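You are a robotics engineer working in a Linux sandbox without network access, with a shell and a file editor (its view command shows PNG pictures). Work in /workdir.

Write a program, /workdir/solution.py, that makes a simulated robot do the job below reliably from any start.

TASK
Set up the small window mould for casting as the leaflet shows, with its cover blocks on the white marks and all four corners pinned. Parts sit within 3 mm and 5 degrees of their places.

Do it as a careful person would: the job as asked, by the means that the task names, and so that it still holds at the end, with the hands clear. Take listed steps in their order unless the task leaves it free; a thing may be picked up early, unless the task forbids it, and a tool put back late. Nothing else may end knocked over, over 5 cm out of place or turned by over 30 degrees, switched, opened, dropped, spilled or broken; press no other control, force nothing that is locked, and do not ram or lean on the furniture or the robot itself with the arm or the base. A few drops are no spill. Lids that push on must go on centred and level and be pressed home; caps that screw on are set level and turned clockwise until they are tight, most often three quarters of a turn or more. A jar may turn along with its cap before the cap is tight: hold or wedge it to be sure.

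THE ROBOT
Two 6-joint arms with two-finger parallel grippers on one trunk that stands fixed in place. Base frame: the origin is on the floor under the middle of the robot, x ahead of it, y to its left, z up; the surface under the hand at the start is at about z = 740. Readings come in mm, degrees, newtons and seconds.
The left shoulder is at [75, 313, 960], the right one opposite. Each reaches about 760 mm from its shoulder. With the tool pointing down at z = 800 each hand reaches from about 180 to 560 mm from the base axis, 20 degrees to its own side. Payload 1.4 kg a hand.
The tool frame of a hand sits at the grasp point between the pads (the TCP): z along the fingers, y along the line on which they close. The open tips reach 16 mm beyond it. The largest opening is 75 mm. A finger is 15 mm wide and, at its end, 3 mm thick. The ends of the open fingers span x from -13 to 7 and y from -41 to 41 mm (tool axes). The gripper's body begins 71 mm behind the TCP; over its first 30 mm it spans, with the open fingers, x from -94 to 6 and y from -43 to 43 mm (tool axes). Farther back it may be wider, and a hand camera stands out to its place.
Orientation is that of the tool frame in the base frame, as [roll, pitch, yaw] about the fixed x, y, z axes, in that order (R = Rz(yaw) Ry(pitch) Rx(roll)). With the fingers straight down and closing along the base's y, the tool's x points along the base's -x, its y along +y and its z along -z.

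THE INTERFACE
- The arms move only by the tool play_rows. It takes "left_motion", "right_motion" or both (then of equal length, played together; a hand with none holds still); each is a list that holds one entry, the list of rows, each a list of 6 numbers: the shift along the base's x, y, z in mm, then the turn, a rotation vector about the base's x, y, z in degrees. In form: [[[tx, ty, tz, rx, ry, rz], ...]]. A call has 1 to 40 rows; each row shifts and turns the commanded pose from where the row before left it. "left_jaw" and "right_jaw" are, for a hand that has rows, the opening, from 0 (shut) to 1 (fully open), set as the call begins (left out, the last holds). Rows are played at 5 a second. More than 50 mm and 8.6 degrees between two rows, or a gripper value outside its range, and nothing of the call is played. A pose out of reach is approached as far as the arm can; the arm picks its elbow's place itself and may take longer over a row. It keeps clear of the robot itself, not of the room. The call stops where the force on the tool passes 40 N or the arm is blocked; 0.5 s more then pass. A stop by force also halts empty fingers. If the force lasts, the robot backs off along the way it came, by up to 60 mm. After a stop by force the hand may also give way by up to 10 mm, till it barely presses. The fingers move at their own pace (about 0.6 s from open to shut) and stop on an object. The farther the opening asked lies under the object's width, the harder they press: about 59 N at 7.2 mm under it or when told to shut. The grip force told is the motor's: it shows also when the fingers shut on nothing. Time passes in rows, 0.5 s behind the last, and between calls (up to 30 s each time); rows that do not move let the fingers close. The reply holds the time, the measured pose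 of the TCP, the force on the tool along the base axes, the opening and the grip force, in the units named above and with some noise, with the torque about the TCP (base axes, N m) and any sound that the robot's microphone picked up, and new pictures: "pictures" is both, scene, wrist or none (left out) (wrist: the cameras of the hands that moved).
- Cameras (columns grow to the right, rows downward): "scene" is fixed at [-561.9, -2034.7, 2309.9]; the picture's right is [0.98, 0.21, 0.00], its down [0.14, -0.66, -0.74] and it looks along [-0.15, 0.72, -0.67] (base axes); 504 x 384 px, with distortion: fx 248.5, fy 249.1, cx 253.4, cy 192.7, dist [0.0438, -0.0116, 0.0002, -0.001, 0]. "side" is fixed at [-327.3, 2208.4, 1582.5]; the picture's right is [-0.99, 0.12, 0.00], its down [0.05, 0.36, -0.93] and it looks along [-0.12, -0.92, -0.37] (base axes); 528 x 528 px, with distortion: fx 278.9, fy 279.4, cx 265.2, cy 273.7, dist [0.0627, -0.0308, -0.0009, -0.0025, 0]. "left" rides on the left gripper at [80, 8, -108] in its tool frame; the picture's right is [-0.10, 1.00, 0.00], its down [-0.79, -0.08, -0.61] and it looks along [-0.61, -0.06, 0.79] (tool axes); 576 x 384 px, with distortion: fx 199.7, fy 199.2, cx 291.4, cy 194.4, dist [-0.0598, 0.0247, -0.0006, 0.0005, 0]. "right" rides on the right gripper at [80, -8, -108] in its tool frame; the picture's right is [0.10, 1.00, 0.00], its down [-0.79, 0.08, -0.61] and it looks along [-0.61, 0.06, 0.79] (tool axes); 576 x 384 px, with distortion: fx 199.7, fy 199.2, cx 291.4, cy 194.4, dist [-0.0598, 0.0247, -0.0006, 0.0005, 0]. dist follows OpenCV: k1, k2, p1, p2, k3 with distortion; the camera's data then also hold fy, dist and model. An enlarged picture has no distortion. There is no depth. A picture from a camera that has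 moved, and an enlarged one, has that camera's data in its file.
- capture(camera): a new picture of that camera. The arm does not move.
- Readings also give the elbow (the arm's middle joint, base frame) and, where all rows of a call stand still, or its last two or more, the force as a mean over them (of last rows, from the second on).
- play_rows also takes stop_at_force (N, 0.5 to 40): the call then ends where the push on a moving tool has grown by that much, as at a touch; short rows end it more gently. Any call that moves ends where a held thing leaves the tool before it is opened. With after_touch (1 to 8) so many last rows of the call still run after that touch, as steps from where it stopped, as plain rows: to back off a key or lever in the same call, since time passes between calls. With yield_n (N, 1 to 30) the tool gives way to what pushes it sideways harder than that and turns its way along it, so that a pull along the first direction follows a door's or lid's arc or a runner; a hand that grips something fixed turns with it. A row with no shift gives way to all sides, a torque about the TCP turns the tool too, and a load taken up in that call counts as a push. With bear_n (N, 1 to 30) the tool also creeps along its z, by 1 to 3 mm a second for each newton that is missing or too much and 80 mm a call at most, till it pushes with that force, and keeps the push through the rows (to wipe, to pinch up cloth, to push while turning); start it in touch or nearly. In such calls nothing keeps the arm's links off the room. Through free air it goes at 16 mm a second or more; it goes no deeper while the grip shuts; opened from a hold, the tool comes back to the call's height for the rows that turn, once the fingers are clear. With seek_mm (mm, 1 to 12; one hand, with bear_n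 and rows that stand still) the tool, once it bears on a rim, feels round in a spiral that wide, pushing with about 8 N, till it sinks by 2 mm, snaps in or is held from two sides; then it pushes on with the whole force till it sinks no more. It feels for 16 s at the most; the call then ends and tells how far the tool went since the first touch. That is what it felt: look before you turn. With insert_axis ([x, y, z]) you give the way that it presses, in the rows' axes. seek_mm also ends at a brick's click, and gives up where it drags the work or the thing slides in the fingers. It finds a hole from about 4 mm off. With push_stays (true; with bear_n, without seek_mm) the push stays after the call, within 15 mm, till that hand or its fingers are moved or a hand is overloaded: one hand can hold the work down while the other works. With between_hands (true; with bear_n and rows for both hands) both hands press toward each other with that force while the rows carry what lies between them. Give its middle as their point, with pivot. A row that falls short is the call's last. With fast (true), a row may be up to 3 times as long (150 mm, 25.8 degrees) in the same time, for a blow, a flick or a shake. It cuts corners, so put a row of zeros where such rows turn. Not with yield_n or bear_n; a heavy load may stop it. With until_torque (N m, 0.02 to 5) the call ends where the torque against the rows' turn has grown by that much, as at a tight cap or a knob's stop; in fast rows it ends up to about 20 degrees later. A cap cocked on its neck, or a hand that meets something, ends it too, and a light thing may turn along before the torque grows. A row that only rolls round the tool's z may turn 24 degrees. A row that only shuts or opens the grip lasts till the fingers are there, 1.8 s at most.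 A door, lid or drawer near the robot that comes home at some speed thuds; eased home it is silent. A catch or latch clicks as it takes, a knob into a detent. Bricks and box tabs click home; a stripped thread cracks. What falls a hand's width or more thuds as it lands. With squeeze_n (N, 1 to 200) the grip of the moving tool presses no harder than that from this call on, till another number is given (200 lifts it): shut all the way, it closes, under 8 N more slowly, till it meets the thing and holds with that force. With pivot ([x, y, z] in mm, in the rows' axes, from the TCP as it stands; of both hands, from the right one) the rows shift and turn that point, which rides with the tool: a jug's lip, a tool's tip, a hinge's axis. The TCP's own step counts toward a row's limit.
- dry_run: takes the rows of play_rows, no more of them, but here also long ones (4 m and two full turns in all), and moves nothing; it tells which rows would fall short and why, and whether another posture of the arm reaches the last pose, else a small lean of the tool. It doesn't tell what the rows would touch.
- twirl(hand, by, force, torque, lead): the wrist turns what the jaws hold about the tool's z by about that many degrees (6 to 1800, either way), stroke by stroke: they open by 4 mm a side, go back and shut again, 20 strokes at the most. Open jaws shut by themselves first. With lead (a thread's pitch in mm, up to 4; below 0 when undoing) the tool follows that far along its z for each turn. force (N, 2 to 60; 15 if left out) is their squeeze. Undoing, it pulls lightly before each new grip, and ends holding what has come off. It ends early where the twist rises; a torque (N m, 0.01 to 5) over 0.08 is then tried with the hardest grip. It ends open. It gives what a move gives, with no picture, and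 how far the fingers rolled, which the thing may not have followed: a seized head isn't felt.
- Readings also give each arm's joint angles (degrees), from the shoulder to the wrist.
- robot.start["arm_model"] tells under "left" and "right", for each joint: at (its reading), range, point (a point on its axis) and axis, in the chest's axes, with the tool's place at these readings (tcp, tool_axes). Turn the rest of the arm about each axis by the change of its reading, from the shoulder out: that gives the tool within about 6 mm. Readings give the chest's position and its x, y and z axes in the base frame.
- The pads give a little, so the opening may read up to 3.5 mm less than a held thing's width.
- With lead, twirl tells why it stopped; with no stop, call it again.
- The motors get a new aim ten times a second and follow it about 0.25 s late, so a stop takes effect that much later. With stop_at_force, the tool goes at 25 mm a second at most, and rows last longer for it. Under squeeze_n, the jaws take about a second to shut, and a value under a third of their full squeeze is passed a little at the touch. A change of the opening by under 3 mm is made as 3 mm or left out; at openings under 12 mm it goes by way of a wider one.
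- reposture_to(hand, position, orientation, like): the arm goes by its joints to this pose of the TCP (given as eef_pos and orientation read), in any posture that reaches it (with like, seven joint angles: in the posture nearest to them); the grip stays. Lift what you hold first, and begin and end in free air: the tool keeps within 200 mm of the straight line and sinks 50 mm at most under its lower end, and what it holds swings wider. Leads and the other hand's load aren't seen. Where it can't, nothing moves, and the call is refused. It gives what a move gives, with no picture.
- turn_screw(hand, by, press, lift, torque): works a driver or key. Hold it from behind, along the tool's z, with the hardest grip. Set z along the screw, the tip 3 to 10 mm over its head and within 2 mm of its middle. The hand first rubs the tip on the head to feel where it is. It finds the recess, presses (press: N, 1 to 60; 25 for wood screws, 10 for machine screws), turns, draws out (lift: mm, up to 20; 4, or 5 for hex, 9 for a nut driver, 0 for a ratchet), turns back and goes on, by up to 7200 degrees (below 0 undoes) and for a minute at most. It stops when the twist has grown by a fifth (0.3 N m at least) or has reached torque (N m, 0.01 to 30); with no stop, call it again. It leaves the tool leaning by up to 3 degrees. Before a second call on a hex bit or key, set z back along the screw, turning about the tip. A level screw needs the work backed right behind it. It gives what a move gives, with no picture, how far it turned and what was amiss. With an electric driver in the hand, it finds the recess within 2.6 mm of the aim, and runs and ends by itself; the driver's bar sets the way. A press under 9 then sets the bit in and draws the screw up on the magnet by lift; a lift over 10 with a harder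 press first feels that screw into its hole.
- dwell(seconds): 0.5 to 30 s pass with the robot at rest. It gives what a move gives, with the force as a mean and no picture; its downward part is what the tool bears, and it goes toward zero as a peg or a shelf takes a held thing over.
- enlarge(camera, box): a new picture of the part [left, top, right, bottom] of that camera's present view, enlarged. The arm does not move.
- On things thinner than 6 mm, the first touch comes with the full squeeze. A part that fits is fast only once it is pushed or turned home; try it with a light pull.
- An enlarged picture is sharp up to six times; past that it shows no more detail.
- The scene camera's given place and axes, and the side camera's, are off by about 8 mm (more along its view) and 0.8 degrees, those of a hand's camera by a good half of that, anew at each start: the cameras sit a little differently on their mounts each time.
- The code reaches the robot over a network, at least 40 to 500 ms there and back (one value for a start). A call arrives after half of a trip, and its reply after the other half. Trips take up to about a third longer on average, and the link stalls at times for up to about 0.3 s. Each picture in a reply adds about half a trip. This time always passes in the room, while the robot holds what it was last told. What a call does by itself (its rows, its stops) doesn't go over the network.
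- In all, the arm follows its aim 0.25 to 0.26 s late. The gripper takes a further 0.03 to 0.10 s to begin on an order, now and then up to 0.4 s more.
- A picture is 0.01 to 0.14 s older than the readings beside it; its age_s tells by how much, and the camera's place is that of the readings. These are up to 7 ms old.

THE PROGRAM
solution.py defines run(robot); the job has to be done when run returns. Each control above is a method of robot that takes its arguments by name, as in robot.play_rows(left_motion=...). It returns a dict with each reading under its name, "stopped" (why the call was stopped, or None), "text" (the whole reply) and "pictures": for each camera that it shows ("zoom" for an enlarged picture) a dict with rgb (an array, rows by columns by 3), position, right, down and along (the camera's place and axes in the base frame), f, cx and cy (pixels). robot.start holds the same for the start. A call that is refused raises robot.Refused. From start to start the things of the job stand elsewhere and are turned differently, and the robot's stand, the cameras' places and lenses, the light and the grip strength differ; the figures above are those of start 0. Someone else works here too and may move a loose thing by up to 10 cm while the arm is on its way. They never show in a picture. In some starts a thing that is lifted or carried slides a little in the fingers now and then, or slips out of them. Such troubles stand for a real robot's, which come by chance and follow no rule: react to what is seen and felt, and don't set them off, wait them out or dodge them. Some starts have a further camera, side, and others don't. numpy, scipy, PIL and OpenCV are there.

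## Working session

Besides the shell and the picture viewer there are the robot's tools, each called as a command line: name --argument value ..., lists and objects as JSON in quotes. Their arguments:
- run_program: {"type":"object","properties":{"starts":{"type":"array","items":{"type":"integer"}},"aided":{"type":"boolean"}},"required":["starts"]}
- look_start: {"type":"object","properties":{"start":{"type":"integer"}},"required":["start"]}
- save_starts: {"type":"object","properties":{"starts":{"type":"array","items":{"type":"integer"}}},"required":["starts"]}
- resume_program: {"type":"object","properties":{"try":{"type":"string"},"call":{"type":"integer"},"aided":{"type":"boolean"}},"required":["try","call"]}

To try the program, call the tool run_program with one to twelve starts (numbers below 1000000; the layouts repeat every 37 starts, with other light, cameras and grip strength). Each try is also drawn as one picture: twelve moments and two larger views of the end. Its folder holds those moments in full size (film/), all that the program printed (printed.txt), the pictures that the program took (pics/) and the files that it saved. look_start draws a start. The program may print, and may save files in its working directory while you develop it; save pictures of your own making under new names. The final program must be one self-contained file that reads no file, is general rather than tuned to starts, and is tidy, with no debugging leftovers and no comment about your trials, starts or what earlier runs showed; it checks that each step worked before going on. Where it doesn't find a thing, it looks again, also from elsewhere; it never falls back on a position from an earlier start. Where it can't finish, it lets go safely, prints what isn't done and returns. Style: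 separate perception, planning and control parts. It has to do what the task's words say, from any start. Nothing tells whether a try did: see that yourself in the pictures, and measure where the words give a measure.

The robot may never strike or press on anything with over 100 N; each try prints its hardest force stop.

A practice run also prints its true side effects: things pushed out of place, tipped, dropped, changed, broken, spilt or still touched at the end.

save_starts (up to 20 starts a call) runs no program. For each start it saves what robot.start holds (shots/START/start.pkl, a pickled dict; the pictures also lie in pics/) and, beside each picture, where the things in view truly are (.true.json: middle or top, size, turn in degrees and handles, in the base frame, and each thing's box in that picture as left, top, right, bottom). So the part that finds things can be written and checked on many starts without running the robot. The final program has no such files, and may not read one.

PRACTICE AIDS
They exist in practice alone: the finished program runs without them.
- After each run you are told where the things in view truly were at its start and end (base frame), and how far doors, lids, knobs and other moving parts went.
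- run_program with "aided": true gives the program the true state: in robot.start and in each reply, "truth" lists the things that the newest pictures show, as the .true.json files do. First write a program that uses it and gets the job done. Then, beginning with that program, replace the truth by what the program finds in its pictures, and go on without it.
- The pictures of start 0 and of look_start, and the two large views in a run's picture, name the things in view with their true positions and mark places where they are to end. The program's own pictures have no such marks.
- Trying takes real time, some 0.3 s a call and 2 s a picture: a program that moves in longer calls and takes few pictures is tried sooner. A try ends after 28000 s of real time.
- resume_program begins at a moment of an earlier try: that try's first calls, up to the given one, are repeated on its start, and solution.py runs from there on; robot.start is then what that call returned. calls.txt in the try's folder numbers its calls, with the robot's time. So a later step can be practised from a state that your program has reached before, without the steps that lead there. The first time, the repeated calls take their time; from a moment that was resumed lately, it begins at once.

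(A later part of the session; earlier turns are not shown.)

```bash
cd /workdir; cat src/g_chart.py src/h_room.py
```

```text
# ============================================================================ perception: finding things on the bench

BENCH = np.array([(x, y, TABLE) for x in range(-200, 401, 30) for y in range(-630, 631, 30)], float)
OFF_MOULD = (np.abs(BENCH[:, 0]) > 160) | (np.abs(BENCH[:, 1]) > 195)
MOULD_FEATURES = np.array([(x, y, 0.0) for x in (-110, 0, 110) for y in (-130, 0, 130)])


def view_worth(cameras, points, screens):
    """How well each camera shows each point: 1 if near, from above and clear of the hand.

    screens are (shape, pose, margin) of what else may be in the way.
    """
    rays = points - cameras[:, None, :3, 3]
    local, distance = rays @ cameras[:, :3, :3], norm(rays, axis=2)
    x, y = np.moveaxis(local[..., :2] / np.maximum(local[..., 2:], 1), 2, 0)
    shown = (np.abs(x) < 1.35) & (y > -0.92) & (y < np.minimum(-0.18 + 1.1 * np.abs(x), 0.33))
    for shape, pose, margin in screens:
        local = carry(inv(pose), points)
        for row, eye in zip(shown, carry(inv(pose), cameras[:, :3, 3])):
            row[row] = ~shape.hides(eye, local[row], margin)
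    return shown * np.clip((560 - distance) / 200, 0, 1) * np.clip((-rays[..., 2] / distance - 0.45) / 0.3, 0, 1)


def wood_tones(shot, things):
    """The tones of the bench's top in this shot, or None if it shows little of it."""
    cells = BENCH[OFF_MOULD][shot.shows(BENCH[OFF_MOULD], things)]
    if len(cells) < 60:
        return None
    u, v = shot.views[0].project(carry(inv(shot.camera), cells)).round().astype(int).T
    return np.median(shot.tones[v, u], axis=0)


def look_up(grid, low, cell, places):
    cells = np.clip((places - low) / cell, 0, np.array(grid.shape) - 1).astype(int)
    return grid[cells[..., 0], cells[..., 1]]


class Chart:
    """Part of the bench from above, as several shots show it. Rows run along x, columns along y."""

    CELL, COARSE = 2.5, 8

    def __init__(self, shots, trunk, low=(-240, -660), high=(440, 660)):
        self.shots, self.trunk, self.low, self.layers = shots, trunk, np.array(low, float), {}
        self.size = np.ceil((np.array(high) - low) / self.CELL / self.COARSE).astype(int)

    def place(self, cell):
        return self.low + (np.asarray(cell) + 0.5) * self.CELL

    def bareness(self):
        """A function that tells which (x, y) places show the bench's bare wood."""
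        return functools.partial(look_up, self.layer(None, TABLE) > 0.3, self.low, self.CELL)

    def layer(self, colour, z):
        """At each cell of this height, the share of the views in which it has the colour."""
        if (colour, z) not in self.layers:
            grid = self.low + (np.indices(self.size).reshape(2, -1).T + 0.5) * self.CELL * self.COARSE
            points, size = np.c_[grid, np.full(len(grid), z)], tuple(self.size[::-1] * self.COARSE)
            total, weights = 0.0, 0.002
            for shot in self.shots:
                rays, view = points - shot.camera[:3, 3], shot.views[0]
                local, distance = rays @ shot.camera[:3, :3], norm(rays, axis=1)
                weight = np.clip((650 - distance) / 300, 0, 1) ** 2 * np.clip(-3 * rays[:, 2] / distance - 1, 0, 1)
                weight *= local[:, 2] > 0.42 * distance
                back = inv(self.trunk.pose)
                weight *= ~self.trunk.kind.shape.hides(carry(back, shot.camera[:3, 3]), carry(back, points), 12)
                if weight.any():
                    pixels = cv2.resize(view.project(local).reshape(*self.size, 2).astype(np.float32), size)
                    seen = cv2.remap(np.dstack([shot.tint(colour), shot.unmasked]), pixels, None, cv2.INTER_LINEAR)
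                    weight = cv2.resize(weight.reshape(self.size).astype(np.float32), size) * seen[..., 1] ** 2
                    total, weights = total + weight * seen[..., 0], weights + weight
            self.layers[colour, z] = (total / weights + np.zeros(size[::-1])).astype(np.float32)
        return self.layers[colour, z]

    def guesses(self, kind, rest, count):
        """The likeliest (score, pose) of a thing that rests so, from its colour inside its footprint and not around."""
        corners = carry(rest, kind.painted.corners)
        low, high = corners.min(0), corners.max(0)
        middle, reach = (low + high) / 2 * (1, 1, 0), int(norm(high[:2] - low[:2]) / 2 / self.CELL) + 6
        flat_grid = (np.indices((2 * reach + 1,) * 2).reshape(2, -1).T - reach) * self.CELL + middle[:2]
        stencils = []
        for z in [(low[2] + high[2]) / 2] if high[2] - low[2] < 19 else [low[2] + 1.5, high[2] - 1.5]:
            distance = kind.painted.distance(carry(inv(rest), np.c_[flat_grid, np.full(len(flat_grid), z)]))
            inside, around = distance < 0.8, (distance > 4) & (distance < 10)
            stencil = (inside / inside.sum() - 0.7 * around / around.sum()).reshape(2 * reach + 1, -1)
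            stencils.append((self.layer(kind.colour, round(z, 1)), stencil.astype(np.float32)))
        period = 360 if len(kind.symmetries) == 1 else 180
        yaws = np.linspace(0, period, max(int(period * reach / 100), 1) if kind.painted is kind.shape else 1, endpoint=False)
        best, best_yaw = np.zeros_like(stencils[0][0]), np.zeros_like(stencils[0][0])
        for yaw in yaws:
            turn = cv2.getRotationMatrix2D((reach, reach), yaw, 1)
            score = np.mean([cv2.filter2D(layer, -1, cv2.warpAffine(stencil, turn, stencil.shape), borderType=cv2.BORDER_CONSTANT)
                             for layer, stencil in stencils], axis=0)
            best_yaw[score > best], best = yaw, np.maximum(best, score)
        peaks = np.argwhere((best == ndimage.maximum_filter(best, 7)) & (best > 0.15))
        peaks = sorted(peaks, key=lambda cell: -best[tuple(cell)])[:count]
        return [(best[tuple(cell)], flat(*self.place(cell), 0, best_yaw[tuple(cell)]) @ shift(*-middle) @ rest) for cell in peaks]


def depth_into(thing, other):
    """How deep two things reach into each other, in mm; negative if they are apart."""
    if norm(thing.centre - other.centre) > thing.kind.radius + other.kind.radius + 30:
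        return -30.0
    return -min(b.kind.shape.distance(carry(inv(b.pose) @ a.pose, a.kind.outline)).min() for a, b in ((thing, other), (other, thing)))


def is_possible(thing, things):
    """Whether the thing can be where it seems to be, beside the things that are known."""
    x, y, _ = thing.centre
    if not (-215 < x < 430 and abs(y) < 655):
        return False
    if is_standing_pin(thing) and not any(t.kind is PIN_BLOCK and norm((t.centre - thing.centre)[:2]) < 45 for t in things):
        return False
    for other in things:
        if other.kind is thing.kind and norm((other.centre - thing.centre)[:2]) < 16:
            return False
        holder = other.kind is PIN_BLOCK and is_standing_pin(thing)
        if not holder and other.kind is not TRUNK and depth_into(thing, other) > (1.2 if other.kind in (LONG_WALL, SHORT_WALL, ROD) else 3.5):
            return False
    return True


def best_shots(shots, thing, things, count=3):
    points = carry(thing.pose, thing.kind.outline[::3])
    worth = [shot.shows(points, things, thing).mean() / max(norm(thing.centre - shot.camera[:3, 3]), 200) ** 2
             if shot.shows(points).any() else 0 for shot in shots]
    return [shots[i] for i in np.argsort(worth)[::-1][:count] if worth[i] > 0.25 * max(worth)]


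def find_things(chart, kind, things, count, rests):
    """Up to `count` further things of a kind: guessed from the chart, confirmed by their edges."""
    guesses = sorted((guess for rest in rests for guess in chart.guesses(kind, shift(z=TABLE) @ rest, 40)),
                     key=lambda guess: -guess[0])
    fixtures, found = [t for t in things if t.kind in (MOULD, BENCH_BACK, PIN_BLOCK, kind)], []
    guesses = [(score, Thing(kind, pose)) for score, pose in guesses if score > 0.25]
    for _, thing in guesses:
        if (np.abs(thing.centre[:2]) < (150, 185)).all():
            thing.pose = shift(z=-TABLE) @ thing.pose
    for score, thing in [guess for guess in guesses if is_possible(guess[1], fixtures)][:count + 3]:
        shots = best_shots(chart.shots, thing, things)
        if shots:
            cov = spread_of((2.5, 2.5, 0, 0, 0, 10) if kind.small else (5, 5, 0, 0, 0, 1))
            fit, _ = best_fit(shots, thing, things, cov, rival_poses(thing))
            if fit.count > 25 and fit.support > 0.35:
                found.append((fit.support + 0.5 * score, thing))
                thing.dev = (fit.support, score)
    accepted = []
    for merit, thing in sorted(found, key=lambda entry: -entry[0]):
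        if len(accepted) < count and merit > (0.9 if kind.small else 0.7) and is_possible(thing, things + accepted):
            accepted.append(thing)
    return accepted

# ============================================================================ planning: free space and routes

def hand_balls(opening):
    """Spheres (x, y, z, radius) that fill the hand, in the tool's frame."""
    rows = ((13.5, 1.7, -5.5), (10.5, 2, -8), (6.5, 2.4, -10.5), (2, 2.8, -15), (-3, 3.2, -19), (-9, 4, -23), (-17, 5.3, -32),
            (-27, 8, -40), (-41, 11.5, -56), (-57, 14, -78))
    finger = [(x, r, z, r) for z, r, far in rows for x in np.linspace(far, 6.5 - r, 4 if z > 5 else 5)]
    finger += [(x, y, 15.5, 0) for x in (6, -6.5) for y in (0, 2.5)] + [(-84, y, -52, 10) for y in (5, 18)]
    finger = np.array(finger) + (0, opening / 2, 0, 0)
    body = [(x, y, -86, 19) for x in (-79, -56, -32, -9) for y in (-34, -11, 11, 34)]
    body += [(x, y, z, 9) for x in (-90, 2) for y in (-43, 43) for z in (-75, -97)]
    body += [(-44, 0, -125, 36), (-44, 0, -166, 45), (60, 0, -126, 14), (25, 0, -126, 14)]
    body += [(89, y, -124, 17) for y in (-16, 0, 16)]
    return np.vstack([finger, finger * (1, -1, 1, 1), body])


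def held_balls(kind, grip):
    return np.c_[carry(grip, kind.outline), np.zeros(len(kind.outline))]


def arm_boxes(model, q):
    """An arm's upper arm, forearm and hand as (pose, boxes)."""
    links = link_frames(q)
    return [(model.stand @ sided(model.side, links[1]), np.array([[(-45, -45, 0), (45, 45, 264)]])),
            (model.stand @ sided(model.side, links[2]), np.array([[(-100, -45, -45), (45, 45, 300)]])),
            (model.tool(q), np.array([[(-100, -60, -215), (112, 60, 20)]]))]


class Room:
    """Obstacles, as posed boxes over a level floor."""

    ROOMY = 25.0

    def __init__(self, posed_boxes, floor=TABLE):
        self.floor, self.boxes = floor, []
        for pose, boxes in posed_boxes:
            for low, high in boxes:
                corners = carry(pose, box(*np.c_[low, high].ravel()))
                self.boxes.append((inv(pose @ shift(*(low + high) / 2)), (high - low) / 2, corners.min(0), corners.max(0)))

    def gaps(self, poses, balls, cap=ROOMY, floor=True):
        """For each pose, how far the spheres that ride on it stay from all obstacles, up to cap."""
        centres = (poses[:, :3, :3] @ balls[:, :3].T + poses[:, :3, 3:]).transpose(1, 0, 2).reshape(3, -1).astype(np.float32)
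        radii = np.tile(balls[:, 3], len(poses)).astype(np.float32)
        gap = np.minimum(centres[2] - radii - (self.floor if floor else -np.inf), cap)
        lows, highs = centres - (radii + cap), centres + (radii + cap)
        least, most = lows.min(1), highs.max(1)
        for back, half, low, high in self.boxes:
            if (least < high).all() and (most > low).all():
                near = np.flatnonzero((lows[2] < high[2]) & (highs[0] > low[0]) & (lows[0] < high[0])
                                      & (highs[1] > low[1]) & (lows[1] < high[1]))
                outside = np.abs(carry(back, centres[:, near].T)) - half
                distance = norm(np.maximum(outside, 0), axis=1) + np.minimum(outside.max(1, initial=-99), 0)
                gap[near] = np.minimum(gap[near], distance - radii[near])
        return gap.reshape(len(poses), -1).min(1)


def moved(poses, by):
    poses = np.array(poses)
    poses[..., :3, 3] += by
    return poses


def stride(poses, qs):
    """The size of the steps between neighbouring poses: mm, with turns counted in."""
    chord = norm(np.diff(poses[:, :3, :3], axis=0), axis=(1, 2)) / np.sqrt(8)
    return np.max([norm(np.diff(poses[:, :3, 3], axis=0), axis=1), 10 * np.degrees(np.arcsin(np.minimum(chord, 1))),
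                   5 * np.abs(np.diff(qs, axis=0)).max(1)], axis=0)


def plan_route(hand, room, balls, goal, rng, least=4.0):
    """Joint readings from where the hand is to the goal readings, with the gap at each, or None.

    A lazily checked roadmap of poses around both ends and between them. Narrow stretches cost more,
    and so do, as the search goes on, the legs that are still unchecked.
    """
    ends = np.array([hand.q, goal])
    A, B = hand.tools(ends)
    least = min(least, room.gaps(np.array([A, B]), balls).min() - 0.7)
    for spread in (1.0, 2.5):
        vias = [moved(T, heading * length) for T in (A, B) for length in (35, 75, 130)
                for heading in (Z, X, -T[:3, 2], unit(X + Z), unit(X + Y + Z), unit(X - Y + Z))]
        vias += [moved(T, rng.normal(size=3) * (25, 25, 10)) for T in (A, B) for _ in range(int(8 * (spread - 1)))]
        for share in rng.uniform(size=int(16 * spread ** 2)):
            via = moved(stepped(A, step(A, B) * share), rng.normal(size=3) * (45, 45, 0) * spread)
            vias.append(moved(via, (0, 0, max(rng.uniform(90, 130 + 70 * spread) - via[2, 3], 0))))
        nodes = hand.joints(np.array(vias))
        nodes = nodes[slack(nodes) > 2]
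        nodes = np.vstack([ends, nodes[room.gaps(hand.tools(nodes), balls) > least] if len(nodes) else nodes])
        places = hand.tools(nodes)[:, :3, 3]
        lengths = 15 + np.maximum(norm(places[:, None] - places, axis=2), 5 * np.abs(nodes[:, None] - nodes).max(2))
        costs, checked = np.full(lengths.shape, np.nan), {}
        for count in range(250):
            guess = np.where(np.isnan(costs), lengths * (1 + count / 8), costs)
            total, before = dijkstra(np.where(np.isfinite(guess), guess, 0), indices=1, return_predecessors=True)
            if not np.isfinite(total[0]):
                break
            chain = [0]
            while chain[-1] != 1:
                chain.append(before[chain[-1]])
            legs = list(zip(chain, chain[1:]))
            fresh = [leg for leg in legs if leg not in checked]
            if not fresh:
                return tuple(np.concatenate([checked[leg][k] for leg in legs]) for k in (0, 1))
            i, j = fresh[-(count % 2)]
            qs = np.linspace(nodes[i], nodes[j], int(lengths[i, j] / 7) + 2)
            gaps = room.gaps(hand.tools(qs), balls)
            checked[i, j], checked[j, i] = (qs, gaps), (qs[::-1], gaps[::-1])
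            tight = np.mean((1 - gaps / Room.ROOMY) ** 2)
            costs[i, j] = costs[j, i] = lengths[i, j] * (1 + 12 * tight) if gaps.min() > least else np.inf
    return None


# ============================================================================ planning: where to look from

DOWN = np.diag([-1.0, 1.0, -1.0])


def tool_turn(yaw, lean, roll=0.0):
    """Fingers down, leaning forward by `lean` and sideways by `roll`, heading `yaw`."""
    return rot('z', yaw) @ rot('y', -lean) @ rot('x', roll) @ DOWN


def viewpoints(hand, room, targets, distances, rng, count=600, least=20.0):
    """Random, reachable and free tool poses whose camera has one of the targets in front of the fingers."""
    shoulder, poses = carry(hand.model.stand, hand.model.shoulder[:3, 3]), []
    for target in targets[rng.integers(len(targets), size=count)]:
        heading = np.degrees(np.arctan2(*(target - shoulder)[1::-1]))
        R = tool_turn(heading + rng.uniform(-80, 80), rng.uniform(-35, 45), rng.normal() * 14)
        gaze = unit(np.array([rng.normal() * 0.25, rng.uniform(-0.6, -0.25), 1]))
        poses.append(frame(R, target - R @ carry(hand.model.seat, gaze * rng.uniform(*distances))))
    poses = np.array(poses)
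    poses = poses[slack(hand.joints(poses)) > 7]
    return poses[room.gaps(poses, hand_balls(40), cap=least + 1) > least] if len(poses) else poses
```

```bash
cd /workdir; cat src/i_plan.py src/j_control.py
```

```text
# ============================================================================ planning: grasps and moves

Move = collections.namedtuple('Move', 'risk hand thing grasp start end entry goal')
Move.__doc__ = """A hand takes a thing from pose start to pose end, which it first meets at the height `entry`."""

LEAD = 35.0         # the empty hand comes and goes this far along its fingers
HOVER = 12.0        # a held thing is measured this high above where it first meets the mould
MOVE_RISK = 3.0     # what any move counts, on the scale of the risks below
TIP_CORNERS = np.array([(6, 0, 15.5, 1), (-6.5, 0, 15.5, 1)])
HAND_CORNERS = np.array([(x, y, z, 1) for x, wide, z in ((-94, 43, -68), (102, 10, -113)) for y in (wide, -wide)])


@functools.cache
def usable_grasps(kind):
    """The grasps in which the hand clears the thing itself, as one Grasp of arrays."""
    good = []
    for grasp in kind.grasps:
        balls = hand_balls(grasp.width + JAW_PLAY)
        if (kind.shape.distance(carry(grasp.tool, balls[:, :3])) - balls[:, 3]).min() > 2:
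            good.append(grasp)
    return Grasp(*(np.array(column) for column in zip(*good)))


def grasp_risks(hand, room, kind, pose, entry, chosen):
    """For each grasp, the risk of using it on a thing that rests at this pose, and the best of the thing's symmetries.

    A fingertip may just brush the table. Without a room, this is a quick and hopeful estimate from the arm's reach.
    """
    grasps = usable_grasps(kind)
    tools = pose @ kind.symmetries[:, None] @ grasps.tool
    tips = (tools[..., 2, :] @ TIP_CORNERS.T).min(-1) - np.abs(tools[..., 2, 1]) * (grasps.width / 2 + 2.5) - TABLE
    lowest = np.minimum(tips + 2, (tools[..., 2, :] @ HAND_CORNERS.T).min(-1) - TABLE)
    index = np.nonzero((tools[..., 2, 2] < -0.35) & (lowest > 1) & chosen)
    tools, widths, tight = tools[index], grasps.width[index[1]], np.exp(-lowest[index] / 1.8)
    spare = slack(backward(hand.side, inv(hand.model.stand) @ tools) - hand.model.x[6:12]) + 1
    for poses in (tools, tools @ shift(z=-LEAD), moved(tools, (entry + HOVER) * Z)) if room else ():
        for width in np.unique(widths):
            some = np.flatnonzero((spare > 1.5) & (tight < 0.65) & (widths == width))
            if len(some):
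                qs = hand.model.joints(poses[some])
                sag = gravity_torques(qs, [(5, kind.kg, FLANGE[:3, 3])]) / hand.STIFFNESS
                spare[some] = np.minimum.reduce([spare[some], slack(qs), slack(qs - sag) + 1])
                gaps = room.gaps(poses[some], hand_balls(width + JAW_PLAY), cap=12, floor=False)
                tight[some] += np.exp(-np.maximum(gaps, 0) / 1.8)
    risks = np.full(lowest.shape, np.inf)
    risk = 4 * tight + 3 * np.exp(-np.maximum(spare, 0) / 3) + 1 + tools[:, 2, 2]
    risks[index] = np.where((spare > 1.5) & (tight < 0.65), risk, np.inf)
    return risks.min(0), risks.argmin(0)


class Stand:
    """A pose in which a thing rests or could rest, with the risks of all grasps of both hands there."""

    def __init__(self, rooms, kind, pose, entry, goal=None, chosen=(True, True)):
        self.hands, self.pose, self.entry, self.goal = list(rooms), pose, entry, goal
        found = [grasp_risks(hand, rooms[hand], kind, pose, entry, some) for hand, some in zip(rooms, chosen)]
        self.risks, self.symmetry = (np.array(column) for column in zip(*found))
        if goal is not None:
            self.risks[:, usable_grasps(kind).askew] = np.inf

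    def move_to(self, end, thing, extra=0.0):
        """The least risky Move from here to another Stand."""
        kind, grasps = thing.kind, usable_grasps(thing.kind)
        risks = MOVE_RISK + self.risks + end.risks + grasps.cost + extra
        h, g = np.unravel_index(np.argmin(risks), risks.shape)
        start, finish = (stand.pose @ kind.symmetries[stand.symmetry[h, g]] for stand in (self, end))
        return Move(risks[h, g], self.hands[h], thing, Grasp(*(column[g] for column in grasps)), start, finish, end.entry, end.goal)


def free_places(kind, room, is_bare, rng, count):
    """Random poses in which a thing could be set down on the bench or on the mould's plate."""
    size = 40 * count
    places = np.c_[rng.uniform((-190, -520), (370, 520), (size, 2)), np.zeros(size)]
    yaws = np.where(rng.uniform(size=size) < 0.5, rng.uniform(0, 360, size), 90 * rng.integers(4, size=size))
    rest = shift(*-carry(kind.rests[0], kind.centre)[:2]) @ kind.rests[0]
    poses = np.array([flat(*place, yaw) @ rest for place, yaw in zip(places, yaws)])
    feet = (poses[:, :2, :3] @ kind.outline.T + poses[:, :2, 3:]).transpose(0, 2, 1)
    on_plate = (np.abs(feet) < (146, 181)).all((1, 2))
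    poses[~on_plate, 2, 3] += TABLE
    free = room.gaps(moved(poses, 12 * Z), held_balls(kind, np.eye(4)), cap=13) > 11.5
    return poses[free & (on_plate | (is_bare(feet).mean(1) > 0.8))][:count]


def entry_of(thing):
    """How far a thing has to rise to come clear of what it rests in."""
    if is_standing_pin(thing):
        return PIN.entry
    in_mould = any(norm(thing.centre - carry(goal, thing.kind.centre)) < 20 for goal in thing.kind.goals)
    return thing.kind.entry if in_mould else 6.0


def risk_of(move):
    return move.risk


def plan_move(things, goals, rooms_for, is_bare, rng, whim=0.0):
    """The next Move towards filling the goals with these things of one kind, or None.

    A thing that is in the way of a goal comes first, then the goal that is the hardest to fill.
    whim is the most that is added to each grasp's risk by chance, so that a new try goes differently.
    """
    kind = things[0].kind
    extra = rng.uniform(0, whim, (2, len(usable_grasps(kind).cost)))
    for thing, goal in itertools.product(things, goals):
        if depth_into(thing, Thing(kind, goal)) > -8:
            things = [thing]
    rooms = {thing: rooms_for(thing) for thing in things}
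    starts = {t: Stand(rooms[t], kind, t.pose, entry_of(t)) for t in things}
    ends = {t: [Stand(rooms[t], kind, goal, kind.entry, goal) for goal in goals] for t in things}
    moves = [min((starts[t].move_to(ends[t][i], t, extra) for t in things), key=risk_of) for i in range(len(goals))]
    for i in np.argsort([move.risk * (1 if len(things) < len(goals) else -1) for move in moves]):
        best = moves[i]
        if best.risk > 2 * MOVE_RISK + 2:
            t = min(things, key=lambda t: (starts[t].risks + usable_grasps(kind).cost).min() + ends[t][i].risks.min())
            spots = [(goal, kind.entry) for goal in goals if goal is not goals[i] and kind in (ROD, BAR)]
            spots += [(pose, 0.0) for pose in free_places(kind, next(iter(rooms[t].values())), is_bare, rng, 500)]
            best = with_regrasp(best, t, starts[t], ends[t][i], spots, rooms[t], extra)
        if np.isfinite(best.risk):
            return best
    return None


def with_regrasp(best, thing, start, end, spots, rooms, extra):
    """The Move to a spot from which the thing can be taken anew, by either hand, if that way is safer than the best so far."""
    chosen, least = np.isfinite(start.risks) | np.isfinite(end.risks), best.risk

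    def by_way_of(spot, rooms):
        via = Stand(rooms, thing.kind, *spot, chosen=chosen)
        first = start.move_to(via, thing, extra)
        return first.risk + via.move_to(end, thing).risk + norm(via.pose[:2, 3]) / 400 + (via.entry == 0), first

    if np.isfinite(start.risks.min() + end.risks.min()):
        hopes = [by_way_of(spot, dict.fromkeys(rooms))[0] for spot in spots]
        for n, k in enumerate(np.argsort(hopes)[:150]):
            if least <= hopes[k] + n / 8:
                break
            risk, first = by_way_of(spots[k], rooms)
            if risk < least:
                best, least = first, risk
    return best


def drift(thing, point):
    """How far, sideways, a part in the mould has a point of it from where its goal would have it."""
    return (carry(thing.pose @ inv(thing.goal), point) - point) * (1, 1, 0)


def way_in(move, things):
    """The poses through which a held thing goes down into its place, from the one at which it is measured.

    Long walls lean on their dowels from inside, which leaves the most room between them. A short wall
    has a millimetre to spare, so it dips one end in first and feels along to the long wall with it.
    """
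    kind, end = move.thing.kind, move.end
    walls = {k: [t for t in things if t.kind is k and t.goal is not None] for k in (LONG_WALL, SHORT_WALL)}
    top = shift(z=move.entry + HOVER)
    if move.goal is None:
        return np.array([top @ end, end])
    if kind is LONG_WALL:
        return np.array([top @ end, shift(z=6) @ end, end @ shift(y=1.2)])
    if kind is SHORT_WALL:
        end = shift(*np.mean([drift(wall, end[:3, 3]) for wall in walls[LONG_WALL]], axis=0)) @ end
        dips = [(-3, 65, 3), (-3, 50, 3), (1.5, 50, 3), (2.5, 50, 3), (2, 44, 0.5), (0, 38, 0), (0, 0, 0)]
        return np.array([end @ frame(rot('y', tilt), (x, 0, z)) for x, z, tilt in dips])
    if kind is PIN:
        wall = min(walls[SHORT_WALL], key=lambda wall: norm(wall.centre - end[:3, 3]))
        end = shift(*drift(wall, end[:3, 3])) @ end
    return np.array([top @ end, end])

# ============================================================================ control: one hand

class Trouble(Exception):
    """A step did not go as planned."""


class Hand:
    """Moves one arm and takes its pictures. Poses are true ones in the world; q are joint readings.

    The joints stick, so slow moves carry a dither that is just strong enough to free them.
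    """

    DITHER, DITHER_PER_TORQUE = np.array([0.55, 0.35, -0.62, 0.46, 0.5, 0.38]), np.array([0, 0.095, 0, 0, 0, 0])
    STIFFNESS = np.array([1.4, 1.4, 1.4, 0.17, 0.17, 0.17])
    FULL_OPENING = 75.0

    def __init__(self, robot, side):
        self.robot, self.side = robot, side
        self.held, self.grip, self.held_width, self.nudge, self.wood = None, None, 0.0, np.eye(4), []
        self._read(robot.start)
        self.model = ArmModel(side, inv(self.reading) @ camera_pose(robot.start['pictures'][side]))
        self.aim, self.bias, self.adrift = self.reading, np.zeros(6), True

    def _read(self, reply):
        turn = Rotation.from_euler('xyz', reply[self.side + '_orientation'], degrees=True)
        self.reading = frame(turn.as_matrix(), reply[self.side + '_eef_pos'])
        self.q, self.opening = backward(self.side, self.reading), reply[self.side + '_opening']
        self.posture = [float(angle) for angle in reply[self.side + '_joint angles']]
        self._place_held()
        return reply

    def _place_held(self):
        if self.held:
            self.held.pose = self.tool @ self.grip

    def load(self, q):
        """The joint torques from the weight in the fingers."""
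        if self.held is None:
            return np.zeros(q.shape)
        place = FLANGE @ sided(self.side, self.grip @ shift(*self.held.kind.centre))
        return gravity_torques(q, [(5, self.held.kind.kg, place[:3, 3])])

    def tools(self, q, borne=1.0):
        """Tool poses for joint readings; nudge is what the last picture added to the arm's model."""
        return self.nudge @ self.model.tool(q, borne * self.load(q))

    @property
    def tool(self):
        return self.tools(self.q)

    def believe(self, camera):
        """Takes the camera to be at this pose, for as long as the hand stays near."""
        self.nudge = camera @ inv(self.tool @ self.model.seat) @ self.nudge
        self._place_held()

    def joints(self, poses, borne=1.0):
        poses = inv(self.nudge) @ poses
        qs = self.model.joints(poses)
        return qs if self.held is None else self.model.joints(poses, np.reshape(borne, np.shape(borne) + (1,)) * self.load(qs))

    def _play(self, aims):
        for first in range(0, len(aims), 40):
            rows = []
            for pose in forward(self.side, aims[first:first + 40]):
                rows.append(step(self.aim, pose).round(1))
                self.aim = stepped(self.aim, rows[-1])
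            reply = self._read(self.robot.play_rows(**{self.side + '_motion': [np.array(rows).tolist()]}))
            if reply['stopped']:
                self.aim, self.adrift = self.reading, True
                raise Trouble(f"the {self.side} arm stopped: {reply['stopped']}")
            if self.held and not self.still_holds():
                raise Trouble(f'the {self.side} hand has lost a {self.held.kind.name}')

    def _aims(self, qs, borne=1.0):
        return qs + self.bias - np.reshape(borne, np.shape(borne) + (1,)) * self.load(qs) / self.STIFFNESS

    def _dithered(self, aims, strength, rest):
        """The aims, with `rest` more rows at the last, shaken by a dither that dies away at the end."""
        aims = np.vstack([aims, np.tile(aims[-1], (rest, 1))])
        strength = np.r_[strength * np.ones(len(aims) - rest), np.linspace(1.2, 0.8, rest - 2), 0.45, 0]
        torques = np.abs(gravity_torques(aims, LINK_MASSES) + self.load(aims))
        beat = (-1.0) ** np.arange(len(aims)) * strength
        return aims + beat[:, None] * (self.DITHER + self.DITHER_PER_TORQUE * torques)

    def resync(self):
        """Gives the arm, in free air, an absolute pose to hold, so that later rows add up from a known place."""
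        aim = forward(self.side, self._aims(self.q))
        place, turn = aim[:3, 3].round(1), Rotation.from_matrix(aim[:3, :3]).as_euler('xyz', degrees=True).round(1)
        self._read(self.robot.reposture_to(hand=self.side, position=place.tolist(), orientation=turn.tolist(), like=self.posture))
        self.aim, self.adrift = frame(Rotation.from_euler('xyz', turn, degrees=True).as_matrix(), place), False

    def travel(self, qs, gaps, rest=3):
        """Follows a route, the slower the less room there is."""
        aims = np.vstack([backward(self.side, self.aim), self._aims(qs[1:])])
        sizes = stride(forward(self.side, aims), aims) + 1e-3
        pace = np.interp(np.minimum(gaps[1:], gaps[:-1]), (8, 15, Room.ROOMY), (4, 8, 32))
        way = np.cumsum(sizes) - sizes / 2
        pace = np.minimum(pace, 7 + 0.4 * np.minimum(way, sizes.sum() - way))
        pace = (pace + 0.4 * np.abs(way[:, None] - way)).min(1)
        clock = np.r_[0, np.cumsum(sizes / pace)]
        ticks = np.linspace(0, clock[-1], int(clock[-1]) + 2)[1:]
        rows = np.stack([np.interp(ticks, clock, column) for column in aims.T], 1)
        self._play(self._dithered(rows, np.interp(np.interp(ticks, clock[1:], pace), (8, 12), (1.1, 0)), rest))

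    def glide(self, poses, borne=1.0, rest=8):
        """A slow move with one row for each pose; borne is the share of the held weight that hangs in the fingers."""
        qs = self.joints(poses, borne)
        if slack(qs).min() < 0.5:
            raise Trouble(f'a pose is out of the {self.side} arm\'s reach')
        self._play(self._dithered(self._aims(qs, borne), 1.2, rest))

    def settle(self, pose, tolerance=0.9, tries=5):
        """Comes to rest at a pose close by, in free air. Returns what is left of the way there."""
        for attempt in range(tries):
            self.glide(pose[None], rest=13)
            self.bias = self.bias + (self.joints(pose) - self.q) * (0.8 if attempt == 0 else 0.5)
            miss = step(self.tool, pose)
            if norm(miss[:3] * (1, 1, 0.6)) < tolerance and norm(miss[3:]) < tolerance / 2:
                break
        return miss

    def _stand_still(self, **options):
        return self._read(self.robot.play_rows(**{self.side + '_motion': [[[0.0] * 6] * 2]}, **options))

    def set_jaw(self, width, squeeze=200):
        self._stand_still(squeeze_n=squeeze, **{self.side + '_jaw': min(width / self.FULL_OPENING, 1.0)})

    def close_on(self, thing, grasp):
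        """Shuts the fingers. Tells whether they stand as they would on the thing, which then counts as held."""
        self.set_jaw(0, thing.kind.squeeze)
        if max(grasp.width * (0.55 if grasp.askew else 1) - 3.8, 1.0) < self.opening < grasp.width + 1.5 + 3 * grasp.askew:
            self.held, self.grip, self.held_width = thing, inv(grasp.tool), self.opening
            self._place_held()
        return self.held is not None

    def still_holds(self):
        return self.opening > 0.4 * self.held_width

    def shoot(self, focus=()):
        """A Shot from here, with an enlarged picture of each group of points in focus."""
        pictures = [self._stand_still(pictures='wrist')['pictures'][self.side]]
        camera, view = self.tool @ self.model.seat, View(pictures[0])
        size = np.array([view.width, view.height])
        for points in focus:
            local = carry(inv(camera), points)
            pixels = view.project(local[view.shows(local)])
            if len(pixels):
                half = size / 2 * max(((np.ptp(pixels, axis=0) + 30) / size).max(), 0.22)
                middle = np.clip((pixels.min(0) + pixels.max(0)) / 2, half, size - half)
                if half[0] < 0.36 * size[0]:
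                    corners = np.r_[middle - half, middle + half].round().astype(int).tolist()
                    pictures.append(self.robot.enlarge(camera=self.side, box=corners)['pictures']['zoom'])
        return Shot(pictures, camera, self.model.camera_spread(self.q), self.model.seat, self.opening)
```

```bash
cd /workdir; cat src/k_scout.py src/l_job.py
```

```text
# ============================================================================ the job: getting about and looking

class Scout:
    """Keeps the picture of the room, moves the hands through it and looks around."""

    ABOVE_ALL = 75.0

    def __init__(self, robot):
        self.hands = [Hand(robot, side) for side in SIDES]
        self.rng = np.random.default_rng(0)
        self.trunk, self.mould, self.is_bare = Thing(TRUNK, np.eye(4)), None, None
        self.things, self.floor = [self.trunk], self.ABOVE_ALL
        self.set_world(flat(400, 50, 745))

    def set_world(self, origin):
        for hand in self.hands:
            hand.model.robot_place = inv(origin) @ hand.model.robot_place
        self.trunk.pose = inv(origin) @ self.trunk.pose

    @property
    def screens(self):
        return [(TRUNK.shape, self.trunk.pose, 8)]

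    def other(self, hand):
        return self.hands[hand is self.hands[0]]

    def room(self, hand, skip=None, parked=False):
        """What the hand has to keep clear of, with the other arm where it is or parked."""
        other = self.other(hand)
        boxes = [(t.pose, t.kind.boxes) for t in self.things if t not in (hand.held, skip)]
        return Room(boxes + arm_boxes(other.model, PARKED if parked else other.q), self.floor)

    def go(self, hand, goal, rest=3):
        """Takes the hand, with what it holds, to the goal's joint readings."""
        hand.nudge = np.eye(4)
        if np.abs(goal - hand.q).max() > 0.3:
            balls = hand_balls(hand.opening)
            if hand.held:
                balls = np.vstack([balls, held_balls(hand.held.kind, hand.grip)])
            route = plan_route(hand, self.room(hand), balls, goal, self.rng)
            if route is None:
                raise Trouble(f'the {hand.side} hand finds no free way')
            hand.travel(*route, rest=rest)

    def park(self, hand):
        if np.abs(hand.q - PARKED).max() > 6:
            self.go(hand, PARKED)

    def take_turn(self, hand):
        """Makes way for this hand."""
        self.park(self.other(hand))
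        hand.nudge = np.eye(4)

    def look(self, hand, focus=()):
        """A Shot; if it shows the mould, the camera's place is measured on it and the arm's model learns."""
        shot, other = hand.shoot(focus), self.other(hand)
        shot.add_hand(inv(shot.camera) @ other.tool, other.opening)
        shot.fixed = fix_camera(shot, self.things)
        if shot.fixed:
            hand.model.learn(hand.q, hand.load(hand.q), shot.camera, shot.cov)
            hand.believe(shot.camera)
        return shot

    def start_up(self):
        """Finds the mould, calibrates both arms on it and takes stock of the bench."""
        for hand in self.hands:
            hand.resync()
            hand.set_jaw(4)
        shots = {}
        for hand in self.hands:
            self.take_turn(hand)
            self.meet_mould(hand)
            shots[hand] = list(self.calibrate(hand))[2:]
        (read_a, true_a), (read_b, true_b) = (hand.model.anchor() for hand in self.hands)
        turn = rot('z', np.degrees(np.arctan2(*(true_b - true_a)[1::-1]) - np.arctan2(*(read_b - read_a)[1::-1])))
        self.trunk.pose = frame(turn, (true_a + true_b - turn @ (read_a + read_b)) / 2)
        chart = self.survey(shots)
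        for kind in (LONG_WALL, SHORT_WALL, FRAME, PIN_BLOCK, BAR, ROD, RACK, PIN, BLOCK):
            self.take_stock(chart, kind, kind.stored if kind in (ROD, BAR) else kind.rests + kind.stored)
        self.floor, self.is_bare = TABLE, chart.bareness()

    def meet_mould(self, hand):
        """Finds the mould with a camera whose place is still known only roughly."""
        middle = np.array([(x, y, 0.0) for x in (-60, 0, 60) for y in (-80, 0, 80)])
        room = self.room(hand)
        for attempt in range(8):
            poses = viewpoints(hand, room, middle * (1 + attempt / 3), (330, 420), self.rng, 60 + 500 // (1 + attempt) ** 2, 60)
            worth = view_worth(poses @ hand.model.seat, middle * 1.8, self.screens).sum(1)
            self.go(hand, hand.joints(poses[np.argmax(worth + 3 * -poses[:, 2, 2])]))
            shot = hand.shoot()
            pose = find_mould(shot)
            if pose is not None:
                if self.mould is None:
                    self.set_world(flat(*pose[:2, 3], 0, yaw_of(pose)))
                    self.mould = Thing(MOULD, np.eye(4))
                    self.things += [self.mould, Thing(BENCH_BACK, np.eye(4))]
                return hand.model.learn(hand.q, 0.0, inv(pose) @ shot.camera, np.diag([0.5, 0.5, 0.5, 0.15, 0.15, 0.15]) ** 2)
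        raise Trouble('the mould is nowhere to be seen')

    def calibrate(self, hand, views=9):
        """Looks at the mould from the postures about which the arm's model is the least sure."""
        for _ in range(2 * views):
            done = len(hand.model.sightings)
            if done >= views:
                return
            poses = viewpoints(hand, self.room(hand), MOULD_FEATURES, (200, 380), self.rng, 500, 50 if done < 4 else 25)
            poses = poses[np.argsort(-view_worth(poses @ hand.model.seat, MOULD_FEATURES, self.screens).sum(1).clip(0, 4.5), kind='stable')[:25]]
            qs = hand.joints(poses)
            unsure = np.array([np.sqrt(np.diag(hand.model.camera_spread(q)) @ (1, 1, 1, 9, 9, 9)) for q in qs])
            self.go(hand, qs[np.argmin(np.abs(unsure - 14))])
            shot = self.look(hand)
            if shot.fixed:
                yield shot
        if len(hand.model.sightings) < 5:
            raise Trouble(f'the {hand.side} camera does not make out the mould')

    def best_view(self, hand, cells, wanted, distances=(260, 400)):
        """(worth, pose) of the viewpoint that shows the most of the wanted cells."""
        targets = cells[self.rng.choice(len(cells), 200, p=wanted / wanted.sum())]
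        poses = viewpoints(hand, self.room(hand), targets, distances, self.rng, 400)
        if not len(poses):
            return 0.0, None
        worth = view_worth(poses @ hand.model.seat, cells, self.screens) @ wanted
        worth = worth / (1 + np.abs(hand.joints(poses) - hand.q).max(1) / 400)
        return worth.max(), poses[np.argmax(worth)]

    def sweep(self, hand, cells, wanted, views, enough=3.0):
        """Shots that cover the wanted cells of the table; what they show is struck off."""
        self.take_turn(hand)
        for _ in range(views):
            worth, pose = self.best_view(hand, cells, wanted)
            if worth < enough:
                return
            self.go(hand, hand.joints(pose))
            shot = self.look(hand)
            wanted *= 1 - 0.8 * view_worth(shot.camera[None], cells, self.screens)[0] * shot.shows(cells, self.things)
            yield shot

    def paint(self, hand, shots):
        """Tells the shots what the bench's wood looks like to this hand's camera."""
        hand.wood += [tones for tones in (wood_tones(shot, self.things) for shot in shots) if tones is not None]
        for shot in shots:
            shot.wood = np.median(hand.wood, axis=0)
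        return shots

    def survey(self, earlier):
        """A Chart of the whole bench, from new shots and each hand's earlier ones."""
        shots = []
        for hand, side in zip(self.hands[::-1], (-1, 1)):
            wanted = (side * BENCH[:, 1] > -40) * OFF_MOULD * 1.0
            shots += self.paint(hand, earlier.get(hand, []) + list(self.sweep(hand, BENCH, wanted, 8)))
        return Chart(shots, self.trunk)

    def all_of(self, kind):
        return [thing for thing in self.things if thing.kind is kind]

    def take_stock(self, chart, kind, rests):
        """Adds the missing things of a kind that the chart shows. Tells whether all are known now."""
        missing = max(len(kind.goals), 1) - len(self.all_of(kind))
        found = find_things(chart, kind, self.things, missing, rests) if missing else []
        self.things += found
        return len(found) == missing

    def search(self, kind, place=None):
        """Looks for the missing things of a kind: around the place where one was last, then all over."""
        if place is not None:
            near = norm(BENCH[:, :2] - place[:2], axis=1) < 110 + kind.radius
            hands = sorted(self.hands, key=lambda hand: norm(place - hand.model.anchor()[1]))
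            for hand in hands:
                shots = self.paint(hand, list(self.sweep(hand, BENCH[near], np.ones(near.sum()), 4, enough=1.0)))
                chart = Chart(shots, self.trunk, place[:2] - 150 - kind.radius, place[:2] + 150 + kind.radius)
                if shots and self.take_stock(chart, kind, kind.rests + kind.stored):
                    return True
        return self.take_stock(self.survey({}), kind, kind.rests + kind.stored)

    def look_at(self, hand, thing, distances=(230, 350), least=20.0):
        """A Shot with close-ups of the thing's features, from where the hand sees them best; None if it can't."""
        other, room = self.other(hand), self.room(hand)
        poses = viewpoints(hand, room, thing.centre[None], distances, self.rng, 1200, least)
        if other.held:
            side = np.sign(hand.model.anchor()[1][1] - other.model.anchor()[1][1])
            nearest = (side * carry(other.tool, [(0, 0, 0), (-44, 0, -166)])[:, 1]).max()
            poses = poses[side * poses[:, 1, 3] > nearest + 130]
        if not len(poses):
            return None
        poses = poses[:150]
        cameras, groups = poses @ hand.model.seat, [group[::len(group) // 4 + 1] for group in thing.features]
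        screens = self.screens + [(shape, other.tool, 8) for shape in (PALM, *FINGERS.values())]
        shown = np.array([view_worth(cameras, group, screens + [(MOULD.shape, np.eye(4), -0.5)]).mean(1) for group in groups])
        worth = shown.min(0) + shown.mean(0) + 0.5 * view_worth(cameras, MOULD_FEATURES, screens).mean(1)
        self.go(hand, hand.joints(poses[np.argmax(worth / (1 + np.abs(hand.joints(poses) - hand.q).max(1) / 600))]))
        return self.look(hand, thing.features)

# ============================================================================ the job: moving the parts

class Missing(Trouble):
    """A thing is not where it was thought to be."""

    def __init__(self, thing):
        super().__init__(f'a {thing.kind.name} is not where it was')
        self.thing = thing


class Hopeless(Exception):
    """The job cannot be finished."""


class Job(Scout):
    """Builds up the mould part by part, and checks each by sight."""

    RESTING = (3, 3, 0.3, 0.3, 0.3, 2)
    LEAST_SUPPORT = 0.45

    def sight(self, shot, thing, cov, starts=None):
        """Measures the thing in a shot, as far as that shows it. Returns its covariance."""
        if shot is None or shot.shows(carry(thing.pose, thing.kind.outline), self.things, thing).mean() < 0.06:
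            return cov
        before = thing.pose
        fit, cov = measure(shot, thing, self.things, cov, starts)
        if fit.support < self.LEAST_SUPPORT:
            thing.pose = before
            raise Missing(thing)
        return cov

    def inspect(self, hand, thing):
        """Looks closely at both ends of a long thing, to learn where it lies along its length and which way round."""
        self.sight(self.look_at(hand, thing), thing, spread_of(self.RESTING), rival_poses(thing, (0, -10, 10, -20, 20)))

    def pick(self, move):
        hand, thing, kind, grasp = move.hand, move.thing, move.thing.kind, move.grasp
        thing.pose, thing.goal = move.start, None
        near = np.array([thing.pose @ grasp.tool @ shift(z=-lead) for lead in (0, LEAD / 2, LEAD)])
        room, opening = self.room(hand, thing), grasp.width + JAW_PLAY
        least = min(room.gaps(near, hand_balls(opening)).min(), 5) - 0.5
        hand.set_jaw(opening + max(more for more in (0, 4, 9) if room.gaps(near, hand_balls(opening + more)).min() > least))
        self.go(hand, hand.joints(near[-1]))
        hand.settle(near[-1], tries=1)
        shot = self.look(hand, thing.features if kind.small else ())
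        self.sight(shot, thing, spread_of(self.RESTING) + spread_of((0, 0, 0, 0, 0, 8 * kind.small)))
        hand.believe(shot.camera)
        tool = thing.pose @ grasp.tool
        hand.settle(tool @ shift(z=-0.7 * LEAD), tolerance=1.5, tries=2)
        hand.glide(way(tool @ shift(z=-0.7 * LEAD), tool))
        rise = entry_of(thing) + HOVER
        if not hand.close_on(thing, grasp):
            self.let_go(hand, opening)
            raise Missing(thing)
        lift = np.array([tool] * 3 + list(way(tool, shift(z=rise) @ tool)))
        hand.glide(lift, np.minimum(np.arange(1, len(lift) + 1) / 4, 1), rest=4)

    def size_up(self, hand, move):
        """Measures where the held thing is over the mould, with the other camera too if its own is not enough."""
        thing, other = hand.held, self.other(hand)
        shot = self.look(hand, thing.features if thing.kind.small else ())
        A, camera_cov, shot.cov = adjoint(shift(*-thing.centre) @ shot.camera), shot.cov, np.zeros((6, 6))
        cov = self.sight(shot, thing, spread_of((4, 1, 3, 1.5, 4, 1.5), hand.tool[:3, :3])) + A @ camera_cov @ A.T
        if move.goal is not None and doubt(cov) > 0.9:
            self.sight(self.look_at(other, thing, (300, 430), 70), thing, cov, rival_poses(thing, (0, -8, 8), turned=False))
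            self.park(other)
        hand.grip = inv(hand.tool) @ thing.pose

    def put(self, move, careful=True):
        hand, thing, kind = move.hand, move.thing, move.thing.kind
        poses = way_in(move, self.things)
        self.go(hand, hand.joints(poses[0] @ inv(hand.grip)))
        for attempt in range(4):
            hand.settle(poses[0] @ inv(hand.grip), tolerance=1.5, tries=2)
            if careful and not move.grasp.askew:
                self.size_up(hand, move)
            tools = poses @ inv(hand.grip)
            hand.settle(tools[0], tries=3)
            if self.lower(hand, tools, kind.press if move.entry else min(kind.press, 1)):
                break
            hand.glide(way(hand.tool, tools[0]), rest=4)
        else:
            raise Trouble(f'a {kind.name} does not go into its place')
        thing.pose = poses[-1]
        self.let_go(hand, move.grasp.width + JAW_PLAY)

    def lower(self, hand, tools, press):
        """Takes the held thing down through the tool poses. Tells whether it got there."""
        if not press:
            hand.glide(way(*tools[:-1], shift(z=1) @ tools[-1]), rest=3)
            bias = hand.bias
            seated = hand.settle(shift(z=1) @ tools[-1], tries=4)[2] > -2.5
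            hand.bias = hand.bias if seated else bias
            return seated
        hand.glide(way(*tools, pace=2), rest=6)
        pushed = -press / (9.81 * hand.held.kind.kg)
        hand.glide(np.array([tools[-1]] * 6), np.linspace(1, pushed, 6))
        seated = hand.tools(hand.q, pushed)[2, 3] < tools[-1][2, 3] + 2.5
        hand.glide(np.array([tools[-1]] * 4), np.linspace(pushed, 0 if seated else 1, 4), rest=3)
        return seated

    def let_go(self, hand, opening):
        hand.held = None
        hand.set_jaw(opening)
        tool = hand.tool
        hand.glide(way(tool, tool @ shift(z=-LEAD), pace=3.5), rest=4)

    def check(self, move):
        """Measures a thing that has just been put down."""
        hand, thing, rise = move.hand, move.thing, 1.5 if move.entry else 0.3
        cov = spread_of((2.5, 2.5, rise, rise, rise, 5) if thing.kind.small else (2.5, 2.5, rise, rise / 2, rise / 2, 0.7))
        if thing.kind.small:
            cov = self.sight(self.look(hand, thing.features), thing, cov, rival_poses(thing, turned=move.grasp.askew))
        for _ in range(2):
            if doubt(cov) > 0.9:
                cov = self.sight(self.look_at(hand, thing), thing, cov)

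    def plan(self, kind, whim):
        goals = [goal for goal in kind.goals if not any(thing.goal is goal for thing in self.things)]
        loose = [thing for thing in self.all_of(kind) if thing.goal is None]
        if not loose:
            raise Hopeless(f'a {kind.name} is nowhere to be seen')
        move = plan_move(loose, goals, lambda thing: {hand: self.room(hand, thing, parked=True) for hand in self.hands},
                         self.is_bare, self.rng, whim)
        if move is None:
            raise Hopeless(f'no {kind.name} is within reach')
        return move

    def make_move(self, kind, whim):
        move = self.plan(kind, whim)
        if not kind.small:
            self.take_turn(move.hand)
            self.inspect(move.hand, move.thing)
            move = self.plan(kind, whim)
        self.take_turn(move.hand)
        self.move = move
        self.pick(move)
        self.put(move)
        self.check(move)
        distance, angle = move.thing.misfit(move.end)
        if distance < 2.0 and angle < 3:
            move.thing.goal = move.goal

    def recover(self):
        """Brings both hands, empty, back into free air. What a hand still holds goes back to where it came from."""
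        for hand in self.hands:
            lost = hand.held if hand.held and not hand.still_holds() else None
            if lost:
                hand.held = None
            if hand.adrift:
                hand.glide(way(hand.tool, shift(z=25) @ hand.tool), rest=3)
                hand.resync()
            if lost:
                raise Missing(lost)
            if hand.held:
                back = self.move._replace(end=self.move.start, entry=entry_of(Thing(hand.held.kind, self.move.start)), goal=None)
                self.put(back, careful=False)
                self.check(back)

    def install(self, kind):
        troubles, upset = 0, None
        for _ in range(5 * len(kind.goals) + 6):
            if sum(thing.goal is not None for thing in self.all_of(kind)) == len(kind.goals):
                return
            try:
                self.recover()
                if isinstance(upset, Missing):
                    self.things.remove(upset.thing)
                    place, upset = upset.thing.centre, None
                    self.search(kind, place)
                elif len(self.all_of(kind)) < len(kind.goals):
                    self.search(kind)
                self.make_move(kind, 0.5 * troubles)
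            except Trouble as trouble:
                print(trouble)
                troubles, upset = troubles + 1, trouble if not any(hand.held for hand in self.hands) else None
        raise Hopeless(f'the {kind.name}s would not go into their places')


def finish(job):
    for kind in STEPS:
        job.install(kind)
    for hand in job.hands:
        job.park(hand)


def run(robot):
    job = Job(robot)
    job.start_up()
    finish(job)
```

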